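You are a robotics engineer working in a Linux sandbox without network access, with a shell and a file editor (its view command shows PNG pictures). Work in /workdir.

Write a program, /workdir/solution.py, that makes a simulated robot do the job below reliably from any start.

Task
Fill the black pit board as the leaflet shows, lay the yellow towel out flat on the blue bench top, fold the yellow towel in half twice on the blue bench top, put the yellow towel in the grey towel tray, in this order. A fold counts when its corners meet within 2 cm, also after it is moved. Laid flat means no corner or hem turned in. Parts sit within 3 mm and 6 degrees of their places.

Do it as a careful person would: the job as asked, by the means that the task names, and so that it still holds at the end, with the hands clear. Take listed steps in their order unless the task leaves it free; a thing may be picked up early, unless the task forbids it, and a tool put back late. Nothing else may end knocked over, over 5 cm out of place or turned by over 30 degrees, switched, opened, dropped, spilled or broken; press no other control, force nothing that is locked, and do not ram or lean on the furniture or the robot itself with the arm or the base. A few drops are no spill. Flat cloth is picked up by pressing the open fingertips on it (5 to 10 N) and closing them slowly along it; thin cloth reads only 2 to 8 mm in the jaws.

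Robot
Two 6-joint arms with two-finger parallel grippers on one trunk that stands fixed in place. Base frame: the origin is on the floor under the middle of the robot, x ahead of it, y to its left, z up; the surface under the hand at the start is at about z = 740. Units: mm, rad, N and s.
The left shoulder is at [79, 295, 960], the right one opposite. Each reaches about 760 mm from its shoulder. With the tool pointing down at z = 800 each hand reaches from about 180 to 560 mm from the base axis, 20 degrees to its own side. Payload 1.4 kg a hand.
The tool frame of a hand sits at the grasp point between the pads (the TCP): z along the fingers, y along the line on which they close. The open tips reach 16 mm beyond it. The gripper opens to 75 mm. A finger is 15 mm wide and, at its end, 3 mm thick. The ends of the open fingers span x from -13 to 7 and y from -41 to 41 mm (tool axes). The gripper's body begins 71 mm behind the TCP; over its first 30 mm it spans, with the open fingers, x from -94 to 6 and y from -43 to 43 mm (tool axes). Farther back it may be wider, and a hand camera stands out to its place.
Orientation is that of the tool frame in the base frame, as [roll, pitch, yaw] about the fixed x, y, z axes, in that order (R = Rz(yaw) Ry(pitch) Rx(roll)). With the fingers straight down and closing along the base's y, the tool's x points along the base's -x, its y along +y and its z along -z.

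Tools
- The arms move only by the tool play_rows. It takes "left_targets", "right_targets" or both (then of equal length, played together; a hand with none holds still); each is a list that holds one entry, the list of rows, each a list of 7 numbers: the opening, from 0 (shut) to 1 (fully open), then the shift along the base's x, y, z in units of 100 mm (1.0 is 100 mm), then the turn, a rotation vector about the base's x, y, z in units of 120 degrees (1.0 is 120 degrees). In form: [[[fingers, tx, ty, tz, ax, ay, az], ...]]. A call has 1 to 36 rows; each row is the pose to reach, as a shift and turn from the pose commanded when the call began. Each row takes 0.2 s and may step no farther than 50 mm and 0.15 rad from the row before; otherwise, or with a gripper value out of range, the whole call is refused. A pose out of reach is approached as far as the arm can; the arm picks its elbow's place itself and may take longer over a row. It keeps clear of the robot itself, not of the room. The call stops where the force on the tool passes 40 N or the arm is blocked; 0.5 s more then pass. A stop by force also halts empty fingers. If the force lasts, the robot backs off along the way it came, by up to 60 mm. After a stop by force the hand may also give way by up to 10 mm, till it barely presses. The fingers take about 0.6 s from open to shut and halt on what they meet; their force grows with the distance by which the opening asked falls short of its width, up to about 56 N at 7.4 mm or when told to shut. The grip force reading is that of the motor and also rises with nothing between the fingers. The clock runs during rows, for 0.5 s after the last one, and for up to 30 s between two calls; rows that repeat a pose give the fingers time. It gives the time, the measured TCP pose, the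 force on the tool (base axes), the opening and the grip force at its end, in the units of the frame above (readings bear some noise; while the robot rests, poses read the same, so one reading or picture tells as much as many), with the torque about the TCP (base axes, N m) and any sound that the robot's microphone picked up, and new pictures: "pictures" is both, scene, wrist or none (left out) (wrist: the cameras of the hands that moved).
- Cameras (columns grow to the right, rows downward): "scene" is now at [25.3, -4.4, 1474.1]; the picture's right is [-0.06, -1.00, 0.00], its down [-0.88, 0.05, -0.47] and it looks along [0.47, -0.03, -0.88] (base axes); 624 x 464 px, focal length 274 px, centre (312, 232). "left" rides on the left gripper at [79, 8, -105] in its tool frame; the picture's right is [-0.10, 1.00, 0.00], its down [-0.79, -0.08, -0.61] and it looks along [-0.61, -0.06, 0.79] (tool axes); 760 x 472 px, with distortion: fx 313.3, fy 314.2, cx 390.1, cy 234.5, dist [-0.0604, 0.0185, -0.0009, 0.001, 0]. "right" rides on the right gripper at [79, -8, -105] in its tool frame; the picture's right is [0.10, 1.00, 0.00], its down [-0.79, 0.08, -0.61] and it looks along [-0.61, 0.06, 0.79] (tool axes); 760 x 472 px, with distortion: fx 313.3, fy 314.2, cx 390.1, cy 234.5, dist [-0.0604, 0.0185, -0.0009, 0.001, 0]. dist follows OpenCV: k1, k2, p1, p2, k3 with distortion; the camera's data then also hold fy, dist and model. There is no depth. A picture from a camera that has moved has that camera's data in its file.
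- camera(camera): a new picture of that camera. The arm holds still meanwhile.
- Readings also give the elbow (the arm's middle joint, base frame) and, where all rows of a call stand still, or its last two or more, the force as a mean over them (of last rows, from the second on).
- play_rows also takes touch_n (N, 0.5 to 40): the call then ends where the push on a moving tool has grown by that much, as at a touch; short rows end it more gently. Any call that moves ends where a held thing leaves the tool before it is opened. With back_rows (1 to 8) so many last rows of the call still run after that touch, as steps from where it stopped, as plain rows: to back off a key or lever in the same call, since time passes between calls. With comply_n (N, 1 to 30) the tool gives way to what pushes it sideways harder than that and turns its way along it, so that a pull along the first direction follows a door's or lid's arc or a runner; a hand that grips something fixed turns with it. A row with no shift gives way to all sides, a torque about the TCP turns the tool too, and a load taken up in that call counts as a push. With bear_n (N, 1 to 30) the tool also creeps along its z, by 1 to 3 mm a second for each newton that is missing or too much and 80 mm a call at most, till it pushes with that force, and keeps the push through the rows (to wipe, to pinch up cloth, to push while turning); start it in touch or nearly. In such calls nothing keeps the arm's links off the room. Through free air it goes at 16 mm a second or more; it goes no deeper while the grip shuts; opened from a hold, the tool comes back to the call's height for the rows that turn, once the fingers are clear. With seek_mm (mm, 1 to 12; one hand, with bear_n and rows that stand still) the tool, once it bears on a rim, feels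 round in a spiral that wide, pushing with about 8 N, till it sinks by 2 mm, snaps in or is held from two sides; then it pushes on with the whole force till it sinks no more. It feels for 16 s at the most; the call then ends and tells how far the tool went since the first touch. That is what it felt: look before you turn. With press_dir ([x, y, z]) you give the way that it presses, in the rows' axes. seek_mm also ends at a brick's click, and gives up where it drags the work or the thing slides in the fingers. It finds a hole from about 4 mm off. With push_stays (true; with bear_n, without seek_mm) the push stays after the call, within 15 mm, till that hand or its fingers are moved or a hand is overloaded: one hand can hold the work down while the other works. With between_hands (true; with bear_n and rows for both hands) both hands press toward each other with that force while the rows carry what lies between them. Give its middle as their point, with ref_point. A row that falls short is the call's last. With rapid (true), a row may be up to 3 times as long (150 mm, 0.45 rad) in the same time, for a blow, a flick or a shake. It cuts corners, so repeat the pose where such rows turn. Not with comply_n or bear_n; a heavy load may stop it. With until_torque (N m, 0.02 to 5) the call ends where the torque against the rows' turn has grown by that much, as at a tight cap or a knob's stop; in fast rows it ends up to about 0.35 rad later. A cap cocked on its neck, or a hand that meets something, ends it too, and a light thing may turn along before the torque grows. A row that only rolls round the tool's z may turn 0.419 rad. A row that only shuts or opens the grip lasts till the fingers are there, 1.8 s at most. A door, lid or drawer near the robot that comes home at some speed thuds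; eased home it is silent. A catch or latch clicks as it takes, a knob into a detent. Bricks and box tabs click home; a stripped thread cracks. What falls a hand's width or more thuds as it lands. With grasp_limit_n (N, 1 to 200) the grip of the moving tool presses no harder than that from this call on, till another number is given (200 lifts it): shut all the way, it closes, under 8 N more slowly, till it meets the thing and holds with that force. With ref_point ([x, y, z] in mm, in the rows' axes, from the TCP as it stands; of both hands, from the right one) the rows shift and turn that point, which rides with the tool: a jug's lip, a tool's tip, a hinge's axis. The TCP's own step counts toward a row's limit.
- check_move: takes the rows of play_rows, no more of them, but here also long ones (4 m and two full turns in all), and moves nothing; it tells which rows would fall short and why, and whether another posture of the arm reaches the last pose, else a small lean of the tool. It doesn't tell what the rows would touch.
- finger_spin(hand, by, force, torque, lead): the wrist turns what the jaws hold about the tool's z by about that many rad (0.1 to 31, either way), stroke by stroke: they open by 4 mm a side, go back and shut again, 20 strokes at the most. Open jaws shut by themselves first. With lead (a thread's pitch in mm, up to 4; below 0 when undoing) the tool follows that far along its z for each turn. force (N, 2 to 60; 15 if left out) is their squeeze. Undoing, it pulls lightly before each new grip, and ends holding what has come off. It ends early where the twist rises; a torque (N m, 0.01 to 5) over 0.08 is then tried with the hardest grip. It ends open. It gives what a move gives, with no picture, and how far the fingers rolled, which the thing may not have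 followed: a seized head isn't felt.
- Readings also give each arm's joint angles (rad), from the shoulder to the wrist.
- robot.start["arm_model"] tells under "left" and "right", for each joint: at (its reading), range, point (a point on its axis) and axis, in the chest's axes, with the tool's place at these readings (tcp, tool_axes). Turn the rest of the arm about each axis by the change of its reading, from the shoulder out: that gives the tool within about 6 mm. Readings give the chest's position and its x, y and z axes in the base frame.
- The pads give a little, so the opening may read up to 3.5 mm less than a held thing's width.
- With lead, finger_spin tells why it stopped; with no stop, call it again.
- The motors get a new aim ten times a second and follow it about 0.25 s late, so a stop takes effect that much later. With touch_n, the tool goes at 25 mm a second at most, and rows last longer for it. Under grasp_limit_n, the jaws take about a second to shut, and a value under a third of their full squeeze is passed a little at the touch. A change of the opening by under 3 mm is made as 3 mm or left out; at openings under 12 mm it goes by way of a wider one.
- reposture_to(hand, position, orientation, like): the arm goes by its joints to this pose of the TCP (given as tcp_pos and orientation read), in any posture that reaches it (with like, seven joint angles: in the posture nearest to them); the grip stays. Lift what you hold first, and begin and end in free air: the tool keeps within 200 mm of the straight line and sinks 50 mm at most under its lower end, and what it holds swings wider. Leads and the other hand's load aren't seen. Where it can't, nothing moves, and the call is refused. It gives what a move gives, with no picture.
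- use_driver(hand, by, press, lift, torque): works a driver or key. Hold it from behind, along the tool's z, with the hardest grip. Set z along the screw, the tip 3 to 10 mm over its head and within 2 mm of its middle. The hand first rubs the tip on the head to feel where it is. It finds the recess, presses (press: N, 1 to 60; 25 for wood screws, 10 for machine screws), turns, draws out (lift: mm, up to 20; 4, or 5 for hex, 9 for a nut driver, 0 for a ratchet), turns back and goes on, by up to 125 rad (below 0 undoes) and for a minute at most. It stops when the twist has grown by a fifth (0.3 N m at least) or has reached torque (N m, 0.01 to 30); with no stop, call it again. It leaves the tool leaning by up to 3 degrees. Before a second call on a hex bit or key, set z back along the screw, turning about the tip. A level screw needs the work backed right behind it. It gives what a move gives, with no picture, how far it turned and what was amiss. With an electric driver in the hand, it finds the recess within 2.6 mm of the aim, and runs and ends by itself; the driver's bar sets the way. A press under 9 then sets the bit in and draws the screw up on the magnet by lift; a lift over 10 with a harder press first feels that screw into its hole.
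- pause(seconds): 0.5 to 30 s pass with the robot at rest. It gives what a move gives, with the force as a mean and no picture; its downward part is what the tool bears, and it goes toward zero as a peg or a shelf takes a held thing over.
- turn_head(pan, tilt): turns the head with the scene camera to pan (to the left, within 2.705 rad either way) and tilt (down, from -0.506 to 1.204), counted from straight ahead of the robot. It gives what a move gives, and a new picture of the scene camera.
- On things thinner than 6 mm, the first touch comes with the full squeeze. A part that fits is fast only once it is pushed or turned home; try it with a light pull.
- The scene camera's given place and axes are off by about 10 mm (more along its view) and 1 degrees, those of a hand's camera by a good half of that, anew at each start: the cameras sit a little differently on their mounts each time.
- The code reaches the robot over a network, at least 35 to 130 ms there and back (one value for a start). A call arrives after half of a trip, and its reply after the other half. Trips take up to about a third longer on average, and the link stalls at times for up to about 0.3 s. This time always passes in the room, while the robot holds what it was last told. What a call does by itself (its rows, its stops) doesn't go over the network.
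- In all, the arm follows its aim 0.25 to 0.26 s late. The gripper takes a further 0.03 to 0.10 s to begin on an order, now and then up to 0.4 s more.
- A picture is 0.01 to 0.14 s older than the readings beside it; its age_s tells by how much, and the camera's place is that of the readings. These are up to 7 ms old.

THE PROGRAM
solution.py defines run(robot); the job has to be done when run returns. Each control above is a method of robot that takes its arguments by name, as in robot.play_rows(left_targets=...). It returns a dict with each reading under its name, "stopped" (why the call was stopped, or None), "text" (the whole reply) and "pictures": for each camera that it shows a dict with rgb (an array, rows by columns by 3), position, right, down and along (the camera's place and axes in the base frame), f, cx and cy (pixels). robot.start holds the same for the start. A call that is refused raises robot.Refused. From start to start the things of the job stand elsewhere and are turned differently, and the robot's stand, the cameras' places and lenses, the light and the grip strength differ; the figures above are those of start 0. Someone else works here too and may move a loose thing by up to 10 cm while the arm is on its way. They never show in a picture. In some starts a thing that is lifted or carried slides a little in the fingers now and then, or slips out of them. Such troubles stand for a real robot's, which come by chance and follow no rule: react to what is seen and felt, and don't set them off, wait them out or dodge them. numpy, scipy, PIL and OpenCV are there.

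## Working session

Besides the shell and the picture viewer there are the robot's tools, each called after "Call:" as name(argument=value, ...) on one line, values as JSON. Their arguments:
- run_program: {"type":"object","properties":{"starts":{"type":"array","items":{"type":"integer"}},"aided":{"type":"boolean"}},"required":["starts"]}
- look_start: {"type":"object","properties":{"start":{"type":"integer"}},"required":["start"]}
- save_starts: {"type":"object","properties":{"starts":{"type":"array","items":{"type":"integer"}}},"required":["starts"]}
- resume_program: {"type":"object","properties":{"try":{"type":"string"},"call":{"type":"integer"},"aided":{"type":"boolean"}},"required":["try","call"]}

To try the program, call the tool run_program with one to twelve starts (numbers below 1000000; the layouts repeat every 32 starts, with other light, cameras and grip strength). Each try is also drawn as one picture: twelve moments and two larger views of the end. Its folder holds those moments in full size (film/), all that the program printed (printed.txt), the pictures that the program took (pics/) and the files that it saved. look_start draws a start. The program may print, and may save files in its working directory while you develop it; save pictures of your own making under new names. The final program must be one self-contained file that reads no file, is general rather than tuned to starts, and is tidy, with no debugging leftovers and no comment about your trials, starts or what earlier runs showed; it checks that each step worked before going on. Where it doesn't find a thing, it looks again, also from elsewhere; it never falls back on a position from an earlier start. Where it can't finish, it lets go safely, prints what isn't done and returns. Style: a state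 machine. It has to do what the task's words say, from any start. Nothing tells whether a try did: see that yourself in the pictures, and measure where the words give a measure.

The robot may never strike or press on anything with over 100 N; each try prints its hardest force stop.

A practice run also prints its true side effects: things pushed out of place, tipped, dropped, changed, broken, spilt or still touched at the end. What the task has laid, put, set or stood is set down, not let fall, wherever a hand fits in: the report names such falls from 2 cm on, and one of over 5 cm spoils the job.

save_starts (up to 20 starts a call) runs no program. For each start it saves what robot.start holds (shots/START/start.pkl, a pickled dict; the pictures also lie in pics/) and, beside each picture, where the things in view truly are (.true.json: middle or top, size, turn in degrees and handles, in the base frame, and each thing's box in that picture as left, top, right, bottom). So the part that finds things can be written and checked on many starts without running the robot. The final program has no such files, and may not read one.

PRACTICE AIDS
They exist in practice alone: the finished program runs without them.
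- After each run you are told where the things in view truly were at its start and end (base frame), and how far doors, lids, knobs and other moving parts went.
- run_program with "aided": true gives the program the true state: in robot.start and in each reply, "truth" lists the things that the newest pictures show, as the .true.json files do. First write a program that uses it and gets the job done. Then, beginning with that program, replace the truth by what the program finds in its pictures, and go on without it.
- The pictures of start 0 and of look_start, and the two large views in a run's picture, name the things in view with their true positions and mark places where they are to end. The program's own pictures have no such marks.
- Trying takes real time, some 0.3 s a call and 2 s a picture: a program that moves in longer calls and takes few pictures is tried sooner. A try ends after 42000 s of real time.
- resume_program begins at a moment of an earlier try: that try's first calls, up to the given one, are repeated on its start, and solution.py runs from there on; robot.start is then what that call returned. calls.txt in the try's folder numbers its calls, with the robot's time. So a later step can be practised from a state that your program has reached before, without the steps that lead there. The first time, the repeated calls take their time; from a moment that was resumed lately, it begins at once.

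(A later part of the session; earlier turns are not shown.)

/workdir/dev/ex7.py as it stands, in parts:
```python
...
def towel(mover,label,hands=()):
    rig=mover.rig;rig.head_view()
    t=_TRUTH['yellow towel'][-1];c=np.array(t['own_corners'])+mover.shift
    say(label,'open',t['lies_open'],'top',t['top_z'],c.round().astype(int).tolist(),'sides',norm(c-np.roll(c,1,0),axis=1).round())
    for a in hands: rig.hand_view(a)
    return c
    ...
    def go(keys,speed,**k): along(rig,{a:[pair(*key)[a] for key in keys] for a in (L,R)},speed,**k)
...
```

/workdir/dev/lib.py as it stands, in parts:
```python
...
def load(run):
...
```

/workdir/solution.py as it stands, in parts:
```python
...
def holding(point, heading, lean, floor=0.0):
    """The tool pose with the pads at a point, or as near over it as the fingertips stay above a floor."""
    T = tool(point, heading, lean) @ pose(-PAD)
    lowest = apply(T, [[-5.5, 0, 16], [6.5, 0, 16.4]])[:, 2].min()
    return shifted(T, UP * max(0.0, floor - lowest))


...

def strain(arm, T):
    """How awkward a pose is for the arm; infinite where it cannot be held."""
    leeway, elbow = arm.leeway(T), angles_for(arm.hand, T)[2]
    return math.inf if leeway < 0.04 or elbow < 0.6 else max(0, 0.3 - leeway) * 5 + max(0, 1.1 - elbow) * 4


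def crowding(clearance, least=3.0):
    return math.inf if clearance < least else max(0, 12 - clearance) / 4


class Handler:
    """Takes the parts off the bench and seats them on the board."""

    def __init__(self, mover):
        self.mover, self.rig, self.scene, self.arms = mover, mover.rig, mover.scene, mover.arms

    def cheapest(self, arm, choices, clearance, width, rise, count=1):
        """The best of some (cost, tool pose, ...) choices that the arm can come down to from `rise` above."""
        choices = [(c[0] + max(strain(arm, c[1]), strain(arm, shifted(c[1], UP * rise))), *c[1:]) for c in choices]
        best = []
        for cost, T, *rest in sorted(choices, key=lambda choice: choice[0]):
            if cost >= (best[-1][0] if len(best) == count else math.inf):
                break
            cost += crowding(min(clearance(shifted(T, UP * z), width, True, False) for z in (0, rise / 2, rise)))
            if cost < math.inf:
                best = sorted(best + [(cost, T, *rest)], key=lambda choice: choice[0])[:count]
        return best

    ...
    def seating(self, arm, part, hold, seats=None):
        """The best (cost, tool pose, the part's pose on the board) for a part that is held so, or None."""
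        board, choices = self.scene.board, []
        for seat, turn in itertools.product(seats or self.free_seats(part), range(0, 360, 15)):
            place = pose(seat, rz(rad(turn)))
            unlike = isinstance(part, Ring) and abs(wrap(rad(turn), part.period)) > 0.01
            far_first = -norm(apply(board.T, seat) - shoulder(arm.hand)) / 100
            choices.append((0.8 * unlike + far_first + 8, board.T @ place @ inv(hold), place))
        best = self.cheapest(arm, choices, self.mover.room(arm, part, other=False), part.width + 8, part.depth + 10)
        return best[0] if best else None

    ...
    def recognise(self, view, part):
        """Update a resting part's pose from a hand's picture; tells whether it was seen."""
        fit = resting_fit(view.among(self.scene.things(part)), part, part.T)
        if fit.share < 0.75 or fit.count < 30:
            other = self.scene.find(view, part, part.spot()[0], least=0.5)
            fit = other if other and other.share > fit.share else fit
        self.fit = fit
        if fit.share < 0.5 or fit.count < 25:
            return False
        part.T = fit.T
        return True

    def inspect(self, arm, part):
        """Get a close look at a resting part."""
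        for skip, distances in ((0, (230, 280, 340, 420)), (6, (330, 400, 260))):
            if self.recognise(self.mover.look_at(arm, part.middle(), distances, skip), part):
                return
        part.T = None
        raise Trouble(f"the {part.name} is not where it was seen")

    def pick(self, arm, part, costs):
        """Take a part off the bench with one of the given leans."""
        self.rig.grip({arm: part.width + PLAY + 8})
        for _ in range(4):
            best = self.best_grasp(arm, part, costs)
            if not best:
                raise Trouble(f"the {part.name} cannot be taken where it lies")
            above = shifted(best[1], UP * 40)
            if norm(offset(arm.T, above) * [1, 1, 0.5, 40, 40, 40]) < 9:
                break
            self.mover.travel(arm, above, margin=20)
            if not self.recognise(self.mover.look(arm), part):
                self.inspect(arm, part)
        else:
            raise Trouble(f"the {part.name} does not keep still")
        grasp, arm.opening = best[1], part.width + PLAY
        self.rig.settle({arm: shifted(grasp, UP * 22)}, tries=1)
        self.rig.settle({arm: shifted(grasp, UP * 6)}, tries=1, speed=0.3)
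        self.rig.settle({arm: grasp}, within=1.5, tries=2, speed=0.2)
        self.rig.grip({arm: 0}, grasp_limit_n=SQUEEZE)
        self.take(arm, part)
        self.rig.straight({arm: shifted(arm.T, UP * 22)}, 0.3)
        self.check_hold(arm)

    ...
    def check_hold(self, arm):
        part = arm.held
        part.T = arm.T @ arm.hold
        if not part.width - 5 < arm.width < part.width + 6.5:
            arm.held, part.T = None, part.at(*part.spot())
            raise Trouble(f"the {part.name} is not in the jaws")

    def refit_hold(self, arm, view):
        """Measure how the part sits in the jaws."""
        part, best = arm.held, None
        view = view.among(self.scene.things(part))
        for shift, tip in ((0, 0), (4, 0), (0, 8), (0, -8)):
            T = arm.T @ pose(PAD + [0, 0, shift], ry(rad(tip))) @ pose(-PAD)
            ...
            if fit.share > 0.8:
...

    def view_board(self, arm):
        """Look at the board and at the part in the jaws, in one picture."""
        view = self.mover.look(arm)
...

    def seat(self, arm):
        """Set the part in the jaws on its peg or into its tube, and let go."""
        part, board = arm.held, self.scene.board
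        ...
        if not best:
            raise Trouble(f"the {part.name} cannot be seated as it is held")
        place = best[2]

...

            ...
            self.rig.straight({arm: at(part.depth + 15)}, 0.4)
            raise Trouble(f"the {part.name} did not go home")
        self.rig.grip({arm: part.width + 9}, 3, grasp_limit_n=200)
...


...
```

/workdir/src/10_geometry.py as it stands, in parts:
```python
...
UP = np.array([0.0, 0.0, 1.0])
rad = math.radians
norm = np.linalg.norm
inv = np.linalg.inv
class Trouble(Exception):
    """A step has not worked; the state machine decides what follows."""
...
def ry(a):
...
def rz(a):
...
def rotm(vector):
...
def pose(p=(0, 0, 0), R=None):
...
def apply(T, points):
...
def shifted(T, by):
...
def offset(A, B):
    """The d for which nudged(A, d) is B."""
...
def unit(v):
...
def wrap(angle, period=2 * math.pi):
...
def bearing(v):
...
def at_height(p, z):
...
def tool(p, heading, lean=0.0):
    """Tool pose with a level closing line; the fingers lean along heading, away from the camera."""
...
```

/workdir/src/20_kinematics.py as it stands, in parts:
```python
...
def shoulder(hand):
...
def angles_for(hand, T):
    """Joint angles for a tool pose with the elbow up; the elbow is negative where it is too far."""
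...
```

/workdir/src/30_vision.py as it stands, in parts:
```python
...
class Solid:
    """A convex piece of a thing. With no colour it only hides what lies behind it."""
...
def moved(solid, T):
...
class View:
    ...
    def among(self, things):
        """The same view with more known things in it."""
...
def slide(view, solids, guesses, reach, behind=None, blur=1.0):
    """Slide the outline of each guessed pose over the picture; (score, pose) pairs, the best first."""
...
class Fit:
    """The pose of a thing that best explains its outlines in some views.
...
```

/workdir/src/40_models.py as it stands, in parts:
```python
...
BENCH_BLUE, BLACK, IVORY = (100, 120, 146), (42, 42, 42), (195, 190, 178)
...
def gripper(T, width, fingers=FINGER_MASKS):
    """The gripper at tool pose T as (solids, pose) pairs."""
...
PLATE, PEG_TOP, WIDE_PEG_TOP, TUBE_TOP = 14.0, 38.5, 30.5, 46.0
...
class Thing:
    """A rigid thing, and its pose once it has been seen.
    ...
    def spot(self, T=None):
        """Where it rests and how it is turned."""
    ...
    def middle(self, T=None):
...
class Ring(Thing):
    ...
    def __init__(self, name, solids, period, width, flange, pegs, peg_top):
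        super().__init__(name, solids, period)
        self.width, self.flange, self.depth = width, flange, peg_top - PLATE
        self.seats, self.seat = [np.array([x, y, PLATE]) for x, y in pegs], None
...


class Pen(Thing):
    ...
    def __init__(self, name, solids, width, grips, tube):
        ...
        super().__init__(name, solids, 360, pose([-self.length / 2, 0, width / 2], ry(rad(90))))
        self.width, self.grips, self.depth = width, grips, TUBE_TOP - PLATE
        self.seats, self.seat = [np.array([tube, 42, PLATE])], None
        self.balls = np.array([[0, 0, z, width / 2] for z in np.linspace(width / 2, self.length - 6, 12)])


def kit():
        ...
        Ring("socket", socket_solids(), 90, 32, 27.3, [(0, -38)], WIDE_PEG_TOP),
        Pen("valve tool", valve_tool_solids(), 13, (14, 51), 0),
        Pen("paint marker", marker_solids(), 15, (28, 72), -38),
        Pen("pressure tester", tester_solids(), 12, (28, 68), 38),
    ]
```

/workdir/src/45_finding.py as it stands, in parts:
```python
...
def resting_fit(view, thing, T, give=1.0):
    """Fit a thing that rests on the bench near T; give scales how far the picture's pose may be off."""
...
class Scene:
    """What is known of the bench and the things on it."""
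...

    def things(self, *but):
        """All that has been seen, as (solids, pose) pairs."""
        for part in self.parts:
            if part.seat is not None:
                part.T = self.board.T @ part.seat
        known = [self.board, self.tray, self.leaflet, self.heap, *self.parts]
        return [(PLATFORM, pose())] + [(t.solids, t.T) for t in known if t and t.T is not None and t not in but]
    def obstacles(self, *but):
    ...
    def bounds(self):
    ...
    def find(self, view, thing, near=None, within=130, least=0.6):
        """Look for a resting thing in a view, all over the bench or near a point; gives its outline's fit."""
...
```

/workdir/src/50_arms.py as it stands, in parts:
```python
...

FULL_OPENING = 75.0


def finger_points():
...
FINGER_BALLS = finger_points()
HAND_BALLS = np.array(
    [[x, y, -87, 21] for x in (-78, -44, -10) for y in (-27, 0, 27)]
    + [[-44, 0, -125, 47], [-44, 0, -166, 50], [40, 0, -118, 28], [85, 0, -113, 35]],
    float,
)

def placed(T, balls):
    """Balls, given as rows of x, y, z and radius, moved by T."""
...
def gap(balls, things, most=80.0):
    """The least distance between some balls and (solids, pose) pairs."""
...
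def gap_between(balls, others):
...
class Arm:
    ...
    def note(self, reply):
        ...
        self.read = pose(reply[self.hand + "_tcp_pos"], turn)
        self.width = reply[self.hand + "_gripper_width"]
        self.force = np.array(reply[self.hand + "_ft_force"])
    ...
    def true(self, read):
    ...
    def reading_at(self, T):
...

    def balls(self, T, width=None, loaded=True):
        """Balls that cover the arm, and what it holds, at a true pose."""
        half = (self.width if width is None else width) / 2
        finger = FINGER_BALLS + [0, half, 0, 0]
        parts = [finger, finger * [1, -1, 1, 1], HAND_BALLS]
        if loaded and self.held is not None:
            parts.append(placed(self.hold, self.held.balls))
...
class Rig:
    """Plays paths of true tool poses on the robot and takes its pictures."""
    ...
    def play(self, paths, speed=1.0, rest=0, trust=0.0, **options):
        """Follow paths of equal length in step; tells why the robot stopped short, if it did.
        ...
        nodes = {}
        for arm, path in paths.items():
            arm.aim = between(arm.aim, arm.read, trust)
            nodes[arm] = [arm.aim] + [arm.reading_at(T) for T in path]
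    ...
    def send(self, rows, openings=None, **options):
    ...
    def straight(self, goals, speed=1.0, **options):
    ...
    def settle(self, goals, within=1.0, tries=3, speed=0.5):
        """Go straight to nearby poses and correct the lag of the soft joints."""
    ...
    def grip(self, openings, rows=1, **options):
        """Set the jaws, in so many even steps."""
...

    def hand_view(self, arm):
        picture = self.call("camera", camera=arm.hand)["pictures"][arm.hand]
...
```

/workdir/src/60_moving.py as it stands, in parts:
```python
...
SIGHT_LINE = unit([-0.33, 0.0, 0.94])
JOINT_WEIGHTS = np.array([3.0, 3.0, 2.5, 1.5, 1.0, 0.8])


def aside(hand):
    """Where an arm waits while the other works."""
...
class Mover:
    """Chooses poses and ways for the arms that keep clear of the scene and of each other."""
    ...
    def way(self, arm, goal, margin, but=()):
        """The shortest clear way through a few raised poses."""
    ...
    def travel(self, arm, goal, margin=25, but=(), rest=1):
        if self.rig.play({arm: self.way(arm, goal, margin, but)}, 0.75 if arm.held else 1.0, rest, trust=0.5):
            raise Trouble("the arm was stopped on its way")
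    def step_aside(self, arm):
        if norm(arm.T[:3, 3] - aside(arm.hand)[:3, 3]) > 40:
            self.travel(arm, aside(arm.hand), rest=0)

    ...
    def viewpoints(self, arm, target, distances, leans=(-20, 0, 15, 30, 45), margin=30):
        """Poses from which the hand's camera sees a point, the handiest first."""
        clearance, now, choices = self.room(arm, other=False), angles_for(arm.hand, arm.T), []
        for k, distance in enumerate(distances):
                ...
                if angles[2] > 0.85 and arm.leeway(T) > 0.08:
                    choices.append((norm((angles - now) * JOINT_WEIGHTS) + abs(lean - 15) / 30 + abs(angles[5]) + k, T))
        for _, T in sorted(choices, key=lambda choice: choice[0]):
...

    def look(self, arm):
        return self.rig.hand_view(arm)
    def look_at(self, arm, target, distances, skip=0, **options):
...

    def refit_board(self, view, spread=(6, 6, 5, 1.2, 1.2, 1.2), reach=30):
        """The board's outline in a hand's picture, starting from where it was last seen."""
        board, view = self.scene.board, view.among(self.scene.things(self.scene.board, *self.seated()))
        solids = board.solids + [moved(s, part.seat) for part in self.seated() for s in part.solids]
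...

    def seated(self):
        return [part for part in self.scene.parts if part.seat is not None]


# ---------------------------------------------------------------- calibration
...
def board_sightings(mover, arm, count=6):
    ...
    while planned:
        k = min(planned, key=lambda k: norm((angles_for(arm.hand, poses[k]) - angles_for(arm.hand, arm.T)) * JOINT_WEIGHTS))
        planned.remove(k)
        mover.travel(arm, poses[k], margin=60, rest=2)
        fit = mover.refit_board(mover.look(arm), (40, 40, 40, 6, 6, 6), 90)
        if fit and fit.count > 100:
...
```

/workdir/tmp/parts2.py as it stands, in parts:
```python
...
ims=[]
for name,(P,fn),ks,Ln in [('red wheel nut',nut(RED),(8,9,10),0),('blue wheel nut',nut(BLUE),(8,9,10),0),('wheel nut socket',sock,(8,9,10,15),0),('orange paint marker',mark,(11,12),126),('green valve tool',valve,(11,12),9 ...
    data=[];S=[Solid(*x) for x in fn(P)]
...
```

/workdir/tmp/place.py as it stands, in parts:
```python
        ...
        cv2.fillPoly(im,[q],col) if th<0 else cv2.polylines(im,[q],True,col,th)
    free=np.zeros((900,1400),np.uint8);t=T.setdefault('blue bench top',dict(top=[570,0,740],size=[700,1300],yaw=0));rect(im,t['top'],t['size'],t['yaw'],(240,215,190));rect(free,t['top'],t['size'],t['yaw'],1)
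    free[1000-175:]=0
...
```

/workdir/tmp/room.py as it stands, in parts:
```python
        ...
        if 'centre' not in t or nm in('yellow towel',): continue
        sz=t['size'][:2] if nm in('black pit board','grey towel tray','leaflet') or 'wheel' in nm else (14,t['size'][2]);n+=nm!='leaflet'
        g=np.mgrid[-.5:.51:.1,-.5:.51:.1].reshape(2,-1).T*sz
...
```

View /workdir/tmp/a.png

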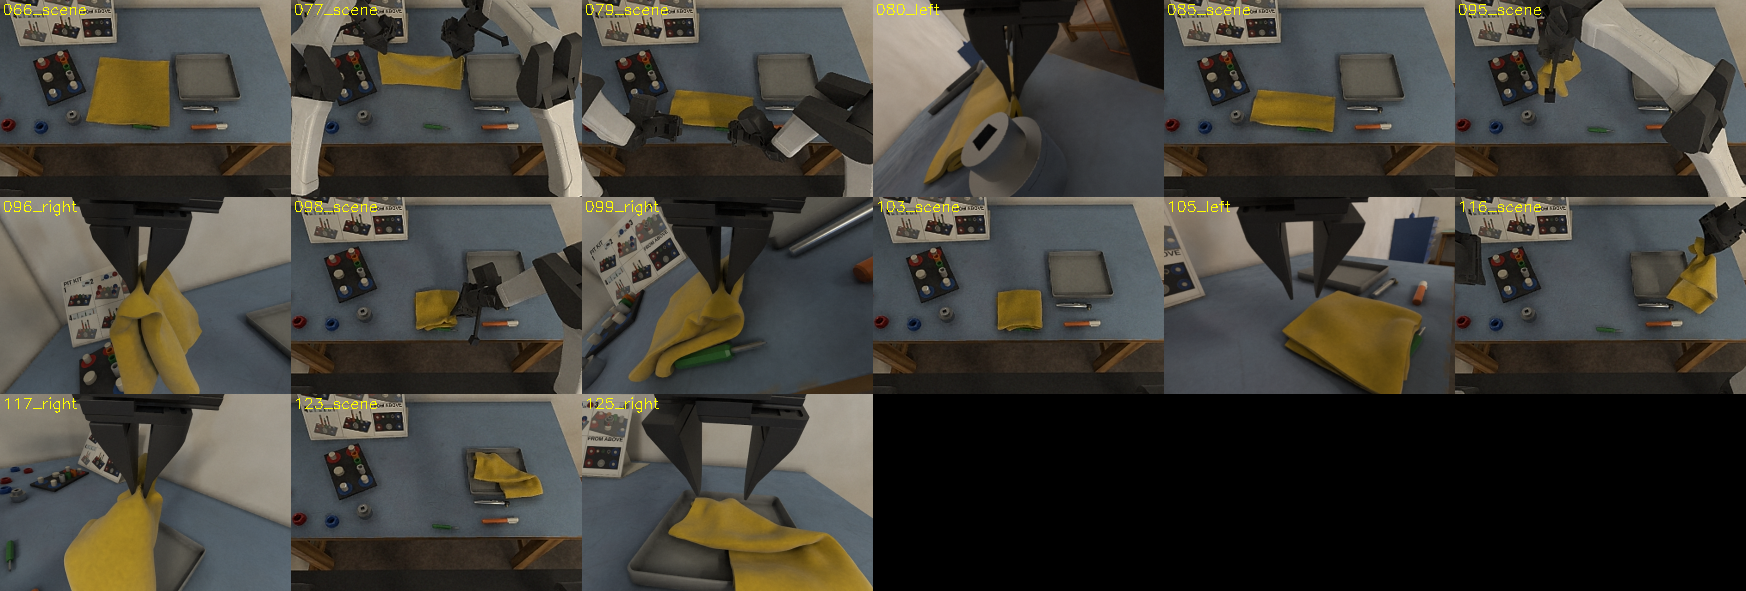

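```bash
cd /workdir
cat > src/70_parts.py <<'P'
# ---------------------------------------------------------------- handling the parts

PAD = np.array([-1.5, 0.0, 9.5])
PLAY = 12.0
SQUEEZE = 45
LEANS = range(-20, 41, 10)


def holding(point, heading, lean, floor=-math.inf):
    """The tool pose with the pads at a point, or as near over it as the fingertips stay above a floor."""
    T = tool(point, heading, lean) @ pose(-PAD)
    lowest = apply(T, [[-5.5, 0, 16], [6.5, 0, 16.4]])[:, 2].min()
    return shifted(T, UP * max(0.0, floor - lowest))


def grasps(part, T, style):
    """Tool poses for taking a part that rests at T; the style is a lean and, for a pen, which end is ahead."""
    (lean, end), turn = style, part.spot(T)[1]
    if isinstance(part, Pen):
        point = apply(T, [0, 0, part.grips[0]])
        return [holding(point, turn + end * math.pi, rad(lean), point[2] - part.width / 2 + 1.5)]
    headings = turn + np.radians(np.arange(90, 450, 60 if part.period < rad(90) else 20))
    return [holding(T[:3, 3], heading, rad(lean), T[2, 3] + part.flange + 2) for heading in headings]


def resting_hold(part, style):
    """A part's pose in the hand that has taken it off the bench."""
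    T = part.at([0, 0], 0)
    return inv(grasps(part, T, style)[0]) @ T


def upright_hold(part, lean, side=1):
    """A part's pose in the hand that seats it. A pen is gripped across its clip's direction."""
    if isinstance(part, Pen):
        return inv(holding([0, 0, part.grips[1]], side * rad(90), rad(lean)))
    return resting_hold(part, (lean, 0))


def hands_apart(part, giving, taking):
    """The gap between two hands that hold one part so."""
    return gap_between(*(placed(inv(hold), hand_balls(part.width + 2 * PLAY)) for hold in (giving, taking)))


class Handler:
    """Takes the parts off the bench and seats them on the board."""

    def __init__(self, mover):
        self.mover, self.rig, self.scene, self.arms = mover, mover.rig, mover.scene, mover.arms

    def cheapest(self, arm, choices, clearance, width, rise):
        """The best of some (cost, tool pose, ...) choices that the arm can come down to from `rise` above."""

        def tightness(choice):
            return crowding(min(clearance(shifted(choice[1], UP * z), width, True, False) for z in (0, rise / 2, rise)))

        choices = [(c[0] + max(strain(arm, c[1]), strain(arm, shifted(c[1], UP * rise))), *c[1:]) for c in choices]
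        return least_costly(choices, tightness)

    def seating(self, arm, part, hold):
        """The best (cost, tool pose, the part's pose on the board) for a part that is held so, or None."""
        board, choices = self.scene.board, []
        taken = [other.seat[:3, 3] for other in self.scene.seated()]
        for seat, turn in itertools.product(part.seats, range(0, 360, 15)):
            if all(norm(seat - other) > 10 for other in taken):
                place = pose(seat, rz(rad(turn)))
                unlike = isinstance(part, Ring) and abs(wrap(rad(turn), part.period)) > 0.01
                far_first = 8 - norm(apply(board.T, seat) - shoulder(arm.hand)) / 100
                choices.append((0.8 * unlike + far_first, board.T @ place @ inv(hold), place))
        return self.cheapest(arm, choices, self.mover.room(arm, part, other=False), part.width + 9, part.depth + 22)

    def seating_leans(self, part):
        """The arm that is to seat a part, and what each lean of its hand costs there."""
        for arm in self.by_nearness(self.scene.board.middle()):
            seatings = {lean: self.seating(arm, part, upright_hold(part, lean)) for lean in LEANS}
            costs = {lean: best[0] + abs(lean - 15) / 20 for lean, best in seatings.items() if best}
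            if costs:
                return arm, costs
        raise Trouble(f"the place of the {part.name} is out of reach")

    def by_nearness(self, point):
        return sorted(self.arms.values(), key=lambda arm: norm(point - shoulder(arm.hand)))

    def best_grasp(self, arm, part, styles, T=None):
        """The best (cost, tool pose) for taking a part, given what each style costs later, or None."""
        choices = [
            (cost + arm.distance(G) / 6, G)
            for style, cost in styles.items()
            for G in grasps(part, part.T if T is None else T, style)
        ]
        for but in ((part,), (part, self.scene.heap)):
            best = self.cheapest(arm, choices, self.mover.room(arm, *but, other=False), part.width + PLAY, 40)
            if best:
                return best
        return None

    def recognise(self, view, part):
        """Update a resting part's pose from a hand's picture; tells whether it was seen."""
        fit = resting_fit(view.among(self.scene.things(part)), part, part.T)
        if fit.share < 0.75 or fit.count < 30:
            other = self.scene.find(view, part, part.spot()[0], least=0.5)
            fit = other if other and other.share > fit.share else fit
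        if fit.share < 0.5 or fit.count < 25:
            return False
        part.T = fit.T
        return True

    def inspect(self, part, first):
        """Get a close look at a resting part, with a certain arm if that can."""
        for arm, distances in itertools.product((first, self.mover.other(first)), ((230, 280, 340), (400, 330, 460))):
            view = self.mover.look_at(arm, part.middle(), distances)
            if view and self.recognise(view, part):
                return
        part.T = None
        raise Trouble(f"the {part.name} is not where it was seen")

    def fetch(self, part):
        """Get a part into the hand that is to seat it; gives that arm."""
        seater, leans = self.seating_leans(part)
        picker, styles = seater, {(lean, 0): cost for lean, cost in leans.items()}
        if isinstance(part, Pen):
            picker, styles = self.mover.other(seater), {}
            for style in itertools.product(LEANS, (0, 1)):
                gaps = {lean: hands_apart(part, resting_hold(part, style), upright_hold(part, lean)) for lean in leans}
                styles[style] = abs(style[0] - 15) / 20 + min(leans[lean] + crowding(gaps[lean]) for lean in leans)
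        self.inspect(part, picker)
        if not self.best_grasp(picker, part, styles):
            self.bring_nearer(part, picker, styles)
        self.pick(picker, part, styles)
        if picker is not seater:
            self.hand_over(picker, seater, leans)
        return seater

    def bring_nearer(self, part, picker, styles):
        """Move a part to where it can be taken in one of the styles."""
        anyhow = {(lean, end): abs(lean - 15) / 20 for lean in range(-40, 51, 10) for end in (0, 1)}
        for arm in self.by_nearness(part.middle()):
            if self.best_grasp(arm, part, anyhow):
                self.pick(arm, part, anyhow)
                self.put_aside(arm, lambda T: self.best_grasp(picker, part, styles, T))
                return self.inspect(part, picker)
        raise Trouble(f"the {part.name} cannot be taken where it lies")

    def pick(self, arm, part, styles):
        """Take a part off the bench in one of the styles."""
        arm.opening = part.width + PLAY + 8
        for _ in range(4):
            best = self.best_grasp(arm, part, styles)
            if not best:
                raise Trouble(f"the {part.name} cannot be taken where it lies")
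            above = shifted(best[1], UP * 40)
            if norm(offset(arm.T, above) * [1, 1, 0.5, 40, 40, 40]) < 9:
                break
            self.mover.travel(arm, above, margin=20)
            if not self.recognise(self.rig.hand_view(arm), part):
                self.inspect(part, arm)
        else:
            raise Trouble(f"the {part.name} does not keep still")
        grasp, arm.opening = best[1], part.width + PLAY
        self.rig.settle({arm: shifted(grasp, UP * 22)}, tries=1)
        self.rig.settle({arm: shifted(grasp, UP * 6)}, tries=1, speed=0.3)
        self.rig.settle({arm: grasp}, within=1.5, tries=2, speed=0.2)
        self.take(arm, part)
        self.rig.straight({arm: shifted(arm.T, UP * 25)}, 0.3)
        self.check_hold(arm)

    def take(self, arm, part):
        """Shut the jaws on a part, which they set square between them."""
        self.rig.grip({arm: 0}, grasp_limit_n=SQUEEZE)
        hold = inv(arm.T) @ part.T
        axis = hold[:3, 2]
        hold = pose(hold[:3, 3], rotm(np.cross(axis, unit(axis * [1, 0, 1]))) @ hold[:3, :3])
        gripped = apply(hold, [0, 0, (PAD - hold[:3, 3]) @ hold[:3, 2]])
        arm.held, arm.hold = part, shifted(hold, [0, -gripped[1], 0])
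        self.check_hold(arm)

    def check_hold(self, arm):
        part = arm.held
        part.T = arm.T @ arm.hold
        if not part.width - 5 < arm.width < part.width + 6.5:
            arm.held, part.T = None, part.at(*part.spot())
            raise Trouble(f"the {part.name} is not in the jaws")

    def refit_hold(self, arm, view):
        """Measure how the part sits in the jaws."""
        part, fits = arm.held, []
        view, pad = view.among(self.scene.things(part)), arm.T @ pose(PAD)
        solids = [moved(solid, pose(-PAD) @ arm.hold) for solid in part.solids]
        for shift, tip in ((0, 0), (5, 0), (0, 8), (0, -8)):
            T = pad @ pose([0, 0, shift], ry(rad(tip)))
            fits.append(Fit([view], solids, T, [3, 0.5, 3, 1, 5, 1], pad, (14, 8, 5, 3, 2), BENCH_BLUE))
            if fits[-1].share > 0.8:
                break
        best = max(fits, key=lambda fit: fit.count)
        if best.share > 0.5 and best.count > 25:
            arm.hold = inv(arm.T) @ best.T @ pose(-PAD) @ arm.hold
        self.check_hold(arm)

    def meeting(self, giver, taker, leans):
        """The best (cost, giver's pose, taker's pose, taker's hold) for passing a pen on, low over the bench."""
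        part, choices = giver.held, []
        holds = [(cost, upright_hold(part, lean, side)) for lean, cost in leans.items() for side in (1, -1)]
        holds = [(cost + crowding(hands_apart(part, giver.hold, hold), 1.0), hold) for cost, hold in holds]
        turns = Rotation.random(1500, random_state=0).as_matrix()
        turns = turns[turns[:, 2, 2] < 0.2]
        places = itertools.cycle(itertools.product((300, 370), (-120, -40, 40), (830, 870, 930, 1000)))
        for R, place in zip(turns, places):
            G = pose(place, R)
            own = strain(giver, G) + (place[2] - 830) / 60 + giver.distance(G) / 8
            for cost, hold in sorted(holds, key=lambda entry: entry[0])[:4] if own < 10 else ():
                T = G @ giver.hold @ inv(hold)
                backs = strain(taker, T @ pose([0, 0, -60])) + strain(giver, G @ pose([0, 0, -50]))
                choices.append((own + cost + max(strain(taker, T), backs), G, T, hold))
        rooms = {arm: self.mover.room(arm, other=False) for arm in (giver, taker)}

        def tightness(choice):
            G, T, wide = choice[1], choice[2], part.width + 2 * PLAY
            around = [rooms[a](P @ pose([0, 0, z]), wide) for a, P in ((giver, G), (taker, T)) for z in (0, -60)]
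            arms = gap_between(giver.balls(G, wide, False), taker.balls(T, wide))
            return crowding(min(around) - 12) + crowding(arms, 1.0)

        return least_costly(choices, tightness)

    def hand_over(self, giver, taker, leans):
        """Pass a pen to the other hand, which takes it from its upper end."""
        part = giver.held
        self.refit_hold(giver, self.rig.hand_view(giver))
        best = self.meeting(giver, taker, leans)
        if not best:
            raise Trouble(f"the hands cannot meet to pass the {part.name}")
        hold, taker.opening = best[3], part.width + 2 * PLAY
        self.mover.travel(giver, best[1], margin=20)
        self.refit_hold(giver, self.rig.hand_view(giver))
        self.mover.travel(taker, part.T @ inv(hold) @ pose([0, 0, -60]), margin=20)
        for back in (25, 0):
            self.check_hold(giver)
            view = self.rig.hand_view(taker).among(self.scene.things(part) + gripper(giver.T, giver.width))
            guess = slide(view, part.solids, [part.T], 30, BENCH_BLUE)[:1] or [(0, part.T)]
            fit = Fit([view], part.solids, guess[0][1], [4, 4, 4, 1.5, 1.5, 1.5], part.T, behind=BENCH_BLUE)
            part.T = fit.T if fit.share > 0.5 and fit.count > 25 else part.T
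            self.rig.settle({taker: part.T @ inv(hold) @ pose([0, 0, -back])}, 1.5, 1 if back else 2, 0.3)
        self.take(taker, part)
        self.rig.grip({giver: part.width + 2 * PLAY}, grasp_limit_n=200)
        giver.held = None
        self.rig.straight({giver: giver.T @ pose([0, 0, -50])}, 0.5)
        self.refit_hold(taker, self.rig.hand_view(taker))
        self.mover.step_aside(giver)

    def lower(self, arm, goal):
        """Let the held part down in steps, as the soft joints lag; gives how far above the goal it stays."""
        for _ in range(8):
            height = arm.T[2, 3] - goal[2, 3]
            if height < 1.5 or arm.force[2] > 5:
                break
            self.rig.settle({arm: shifted(goal, UP * max(height - 14, -1.5))}, tries=1, speed=0.2)
        return arm.T[2, 3] - goal[2, 3]

    def let_go(self, arm, rise):
        part, arm.held = arm.held, None
        self.rig.grip({arm: part.width + 9}, grasp_limit_n=200)
        self.rig.straight({arm: shifted(arm.T, UP * rise)}, 0.5)

    def put_aside(self, arm, suits=lambda T: True):
        """Set the part in the jaws down on a free spot of the bench."""
        part, choices = arm.held, []
        low, high = self.scene.bounds()
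        for x, y, turn in itertools.product(range(250, 480, 45), range(-280, 281, 70), range(0, 360, 30)):
            if x > low[0] + part.radius + 15 and low[1] + 100 < y < high[1] - 100:
                T = part.at([x, y], rad(turn))
                if isinstance(part, Pen):
                    T = T @ pose(R=rz(bearing(arm.hold[2, :2])))
                choices.append((abs(x - 340) / 100 + abs(y) / 150, T @ inv(arm.hold), T))
        clearance, things = self.mover.room(arm, other=False), self.scene.obstacles(part)

        def tightness(choice):
            room = min(clearance(choice[1], part.width + 9, True, False), gap(placed(choice[2], part.balls), things) - 25)
            return crowding(room) if room < 3 or suits(choice[2]) else math.inf

        choices = [(c + max(strain(arm, G), strain(arm, shifted(G, UP * 40))), G, T) for c, G, T in choices]
        best = least_costly(choices, tightness)
        if not best:
            raise Trouble(f"there is no free spot for the {part.name}")
        self.mover.travel(arm, shifted(best[1], UP * 25), margin=20)
        self.lower(arm, best[1])
        part.T = part.at(*part.spot(best[2]))
        self.let_go(arm, 50)

    def sight_seat(self, arm):
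        """Look at the board and at the part in the jaws, in one picture."""
        view, part = self.rig.hand_view(arm), arm.held
        self.check_hold(arm)
        fit = self.mover.refit_board(view, reach=0) or self.mover.refit_board(view, reach=50)
        if not fit:
            raise Trouble("the board is not where it was seen")
        self.scene.board.T = fit.T
        self.refit_hold(arm, view)

    def seat(self, arm):
        """Set the part in the jaws on its peg or into its tube, and let go."""
        part, board = arm.held, self.scene.board
        best = self.seating(arm, part, arm.hold)
        if not best:
            raise Trouble(f"the {part.name} cannot be seated as it is held")
        place = best[2]

        def at(height):
            return board.T @ shifted(place, UP * height) @ inv(arm.hold)

        self.mover.travel(arm, at(part.depth + 22), margin=18)
        for attempt in range(3):
            for height in (12, 7, 5, 4):
                self.sight_seat(arm)
                miss = (inv(board.T @ place) @ part.T)[:3, 3] - UP * part.depth
                if norm(miss[:2]) < 1.0 and miss[2] < 13:
                    break
                self.rig.settle({arm: at(part.depth + height)}, tries=1, speed=0.3)
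            if self.lower(arm, at(0)) > 6 and attempt:
                self.rig.press([arm], 6, 2, seek_mm=5)
            self.check_hold(arm)
            if arm.T[2, 3] - at(0)[2, 3] < 6:
                part.seat = place
                return self.let_go(arm, part.height_held + 25)
            self.rig.lift([arm], 25)
            self.rig.settle({arm: at(part.depth + 18)}, tries=1)
        raise Trouble(f"the {part.name} did not go home")
P
python - <<'P'
import re
def sub(f,a,b,n=1):
    s=open(f).read();assert a in s,(f,a);open(f,'w').write(s.replace(a,b) if n==0 else s.replace(a,b,n))
f='/workdir/src/50_arms.py'
sub(f,'''def placed(T, balls):''','''def hand_balls(width):
    finger = FINGER_BALLS + [0, width / 2, 0, 0]
    return np.vstack([finger, finger * [1, -1, 1, 1], HAND_BALLS])


def placed(T, balls):''')
sub(f,'''        half = (self.width if width is None else width) / 2
        finger = FINGER_BALLS + [0, half, 0, 0]
        parts = [finger, finger * [1, -1, 1, 1], HAND_BALLS]
''','''        parts = [hand_balls(max(self.width, self.opening) if width is None else width)]
''')
sub(f,'''    def balls(self, T, width=None''','''    def distance(self, T):
        """How far the joints have to turn to get to a pose."""
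        return norm((angles_for(self.hand, T) - self.angles) * JOINT_WEIGHTS)

    def balls(self, T, width=None''')
sub(f,'''        self.width = reply''','''        self.angles = angles_for(self.hand, self.read)
        self.width = reply''')
sub(f,"FULL_OPENING = 75.0\n","FULL_OPENING = 75.0\nJOINT_WEIGHTS = np.array([3.0, 3.0, 2.5, 1.5, 1.0, 0.8])\n")
sub(f,'''        for arm, path in paths.items():
            arm.aim = between''','''        if any(arm.leeway(T) < -0.15 or angles_for(arm.hand, T)[2] < 0.1 for arm in paths for T in paths[arm]):
            raise Trouble("a pose is out of reach")
        for arm, path in paths.items():
            arm.aim = between''')
sub(f,'''    def hand_view(self, arm):''','''    def press(self, arms, force, rows, **options):
        """Creep down till the hands bear with a force; the aims are unknown until they lift again."""
        return self.send({arm: [arm.aim] * rows for arm in arms}, bear_n=force, press_dir=[0, 0, -1], **options)

    def lift(self, arms, height):
        """Raise hands that press on something, and take the aims from where they come to rest."""
        stopped = self.play({arm: [shifted(arm.true(arm.aim), UP * height)] for arm in arms}, 0.4)
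        for arm in arms:
            arm.aim = arm.read
        return stopped

    def hand_view(self, arm):''')
f='/workdir/src/60_moving.py'
sub(f,"JOINT_WEIGHTS = np.array([3.0, 3.0, 2.5, 1.5, 1.0, 0.8])\n","")
sub(f,'''def aside(hand):''','''def strain(arm, T):
    """How awkward a pose is for the arm; infinite where it cannot be held."""
    leeway, elbow = arm.leeway(T), angles_for(arm.hand, T)[2]
    return math.inf if leeway < 0.04 or elbow < 0.6 else max(0, 0.3 - leeway) * 5 + max(0, 1.1 - elbow) * 4


def crowding(clearance, least=3.0):
    return math.inf if clearance < least else max(0, 12 - clearance) / 4


def least_costly(choices, surcharge):
    """The best of some (cost, ...) choices, or None; the surcharge is only reckoned for those that can win."""
    best = (math.inf,)
    for choice in sorted(choices, key=lambda choice: choice[0]):
        if choice[0] >= best[0]:
            break
        best = min(best, (choice[0] + surcharge(choice), *choice[1:]), key=lambda choice: choice[0])
    return best if best[0] < math.inf else None


def aside(hand):''')
sub(f,'''        if self.rig.play({arm: self.way(''','''        other = self.other(arm)
        if not other.held and gap_between(arm.balls(goal), other.balls(other.T)) < 60:
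            self.step_aside(other)
        if self.rig.play({arm: self.way(''')
sub(f,'''            self.travel(arm, aside(arm.hand), rest=0)''','''            if self.rig.play({arm: self.way(arm, aside(arm.hand), 25)}, trust=0.5):
                raise Trouble("the arm was stopped on its way")''')
s=open(f).read()
a=s.index("    def look(self, arm):");b=s.index("    def refit_board")
s=s[:a]+'''    def look_at(self, arm, target, distances, **options):
        """A picture of a point from the hand's camera, or None where the arm cannot get a view."""
        for T in self.viewpoints(arm, target, distances, **options):
            self.travel(arm, T)
            return self.rig.hand_view(arm)
        return None

'''+s[b:]
s=s.replace('''
    def seated(self):
        return [part for part in self.scene.parts if part.seat is not None]
''','').replace("self.seated()","self.scene.seated()").replace("mover.look(arm)","mover.rig.hand_view(arm)")
s=s.replace("clearance, now, choices = self.room(arm, other=False), angles_for(arm.hand, arm.T), []","clearance, choices = self.room(arm, other=False), []").replace("norm((angles - now) * JOINT_WEIGHTS) + abs(lean","arm.distance(T) + abs(lean")
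s=s.replace("key=lambda k: norm((angles_for(arm.hand, poses[k]) - angles_for(arm.hand, arm.T)) * JOINT_WEIGHTS))","key=lambda k: arm.distance(poses[k]))")
open(f,'w').write(s)
f='/workdir/src/45_finding.py'
sub(f,'''    def things(self, *but):''','''    def seated(self):
        return [part for part in self.parts if part.seat is not None]

    def things(self, *but):''')
sub(f,'''        for part in self.parts:
            if part.seat is not None:
                part.T = self.board.T @ part.seat
''','''        for part in self.seated():
            part.T = self.board.T @ part.seat
''')
f='/workdir/src/70_parts.py'
sub(f,"part.height_held + 25","part.clear")
f='/workdir/src/40_models.py'
sub(f,"self.width, self.flange, self.depth = width, flange, peg_top - PLATE","self.width, self.flange, self.depth, self.clear = width, flange, peg_top - PLATE, 50")
sub(f,"self.width, self.grips, self.depth = width, grips, TUBE_TOP - PLATE","self.width, self.grips, self.depth = width, grips, TUBE_TOP - PLATE\n        self.clear = self.length - grips[1] + 22")
P
cat > dev/fake.py <<'P'
"""offline planning world from the truth of a layout"""
import re
exec(open('/workdir/dev/lib.py').read())
def layout(s):
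    T={}
    for f in sorted(glob.glob(f'/workdir/shots/{s}/pics/*.true.json')):
        for t in json.load(open(f))['things']: T[(t['name'],tuple(np.round(np.array(t.get('centre',[0]))/30)))]=t
    for run in glob.glob(f'/workdir/runs/007_start{s}'):
        for c,k,r,st in load(os.path.basename(run)):
            for t in r.get('truth',[]): T[(t['name'],tuple(np.round(np.array(t.get('centre',[0]))/30)))]=t
    return list(T.values())
class FakeRobot:
    Refused=ValueError
    def __init__(s,n): s.start=pickle.load(open(f'/workdir/shots/{n}/start.pkl','rb'))
def put(arm,T): arm.read=arm.aim=arm.reading_at(T);arm.angles=angles_for(arm.hand,arm.read)
def world(n):
    rig=Rig(FakeRobot(n));S=Scene();M=Mover(rig,S);names={'socket':'wheel nut socket','valve tool':'green valve tool','paint marker':'orange paint marker','pressure tester':'tyre pressure tester'}
    S.bench.T=pose([570,0,740]);L=layout(n);S.truth={t['name']:t for t in L}
    for t in L:
        nm=t['name']
        if nm=='blue bench top': S.bench.T=pose(t['top'])
        if nm=='black pit board': S.board.T=S.board.at(t['centre'],rad(t['yaw']))
        if nm=='grey towel tray': S.tray.T=S.tray.at(t['centre'],rad(t['yaw']))
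        if nm=='leaflet': S.leaflet.T=S.leaflet.at(t['centre'],rad(t['yaw']+90))
        if nm=='yellow towel':
            c=np.array(t['corners']+t['own_corners']);m=at_height(c.mean(0),740);foot=(c-m)*[1,1,0]
            S.heap=Thing('towel',[Solid(np.vstack([foot,.5*foot+[0,0,65]]))]);S.heap.T=pose(m)
        for p in S.parts:
            if names.get(p.name,p.name)==nm and p.T is None and not any(q.T is not None and norm(q.middle()-t['centre'])<20 for q in S.parts):
                p.T=p.at(t['centre'],rad(t['yaw']+(90 if isinstance(p,Pen) else 0)));break
    if S.leaflet.T is None:
        far=apply(S.board.T,[[i*118,j*74,0] for i in(-1,1) for j in(-1,1)])[:,0].max();S.leaflet.T=S.leaflet.at([far+130,S.board.T[1,3]],0)
    for h,a in rig.arms.items(): put(a,aside(h))
    return M
P
cat > tmp/plan1.py <<'P'
exec(open('/workdir/dev/fake.py').read())
for n in map(int,sys.argv[1:]):
    M=world(n);S=M.scene;H=Handler(M);out=[];t0=time.time()
    for part in S.parts:
        try:
            seater,leans=H.seating_leans(part);picker,styles=seater,{(l,0):c for l,c in leans.items()}
            if isinstance(part,Pen):
                picker,styles=M.other(seater),{}
                for style in itertools.product(LEANS,(0,1)):
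                    gaps={l:hands_apart(part,resting_hold(part,style),upright_hold(part,l)) for l in leans}
                    styles[style]=abs(style[0]-15)/20+min(leans[l]+crowding(gaps[l]) for l in leans)
            lean=min(leans,key=leans.get);hold=upright_hold(part,lean);tag=seater.hand[0]
            if part.T is None: tag+='?'
            else:
                g=H.best_grasp(picker,part,styles)
                if not g:
                    anyhow={(l,e):0 for l in range(-40,51,10) for e in (0,1)}
                    tag+='MOVE%s%s'%([a.hand[0] for a in M.arms.values() if H.best_grasp(a,part,anyhow)],part.middle()[:2].round())
                else:
                    tag+='%.0f'%np.degrees(np.arctan2(g[1][2,0]*-1,-g[1][2,2]));hold=inv(g[1])@part.T
                    if isinstance(part,Pen):
                        picker.held,picker.hold=part,hold;put(picker,shifted(g[1],UP*25));m=H.meeting(picker,seater,leans);picker.held=None;put(picker,aside(picker.hand))
                        tag+='>NOMEET' if not m else '>%.0f@%.0f'%(np.degrees(np.arccos(-m[3][2,2])),m[1][2,3]);hold=m[3] if m else upright_hold(part,lean)
            b=H.seating(seater,part,hold);part.seat=b[2];out.append(tag+'(%.0f)'%b[0])
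        except Trouble as e: out.append('TROUBLE');part.T=None
    print(n,*out,'%.0fs'%(time.time()-t0),flush=True)
P
python - <<'P'
import pickle
A=pickle.load(open('/workdir/tmp/all.pkl','rb'));print(A[0]['orange paint marker'],A[0]['green valve tool'])
P
python tmp/plan1.py 0 1 2
```

```text
{'name': 'orange paint marker', 'centre': [250.0, -302.0, 747.0], 'size': [16.0, 18.0, 126.0], 'yaw': -7.0, 'tilt': 90, 'foot_top_z': [735.0, 759.0], 'box': [389, 274, 436, 283]} {'name': 'green valve tool', 'centre': [264.0, -40.0, 746.0], 'size': [13.0, 13.0, 92.0], 'yaw': 139.0, 'tilt': 90, 'foot_top_z': [740.0, 753.0], 'box': [302, 269, 333, 287]}
0 l20(4) l10(4) l10(4) l10(5) l20(3) l10>20@830(3) l20>20@830(3) l10>20@830(3) 2s
1 l40(3) l40(4) l10(4) l20(5) l20(3) l10>30@830(3) l20>40@830(2) l20>20@830(3) 2s
2 l10(4) l10(5) l20(4) l30(3) l10(3) l0>20@830(3) l10>20@830(3) l10>30@830(2) 2s
```

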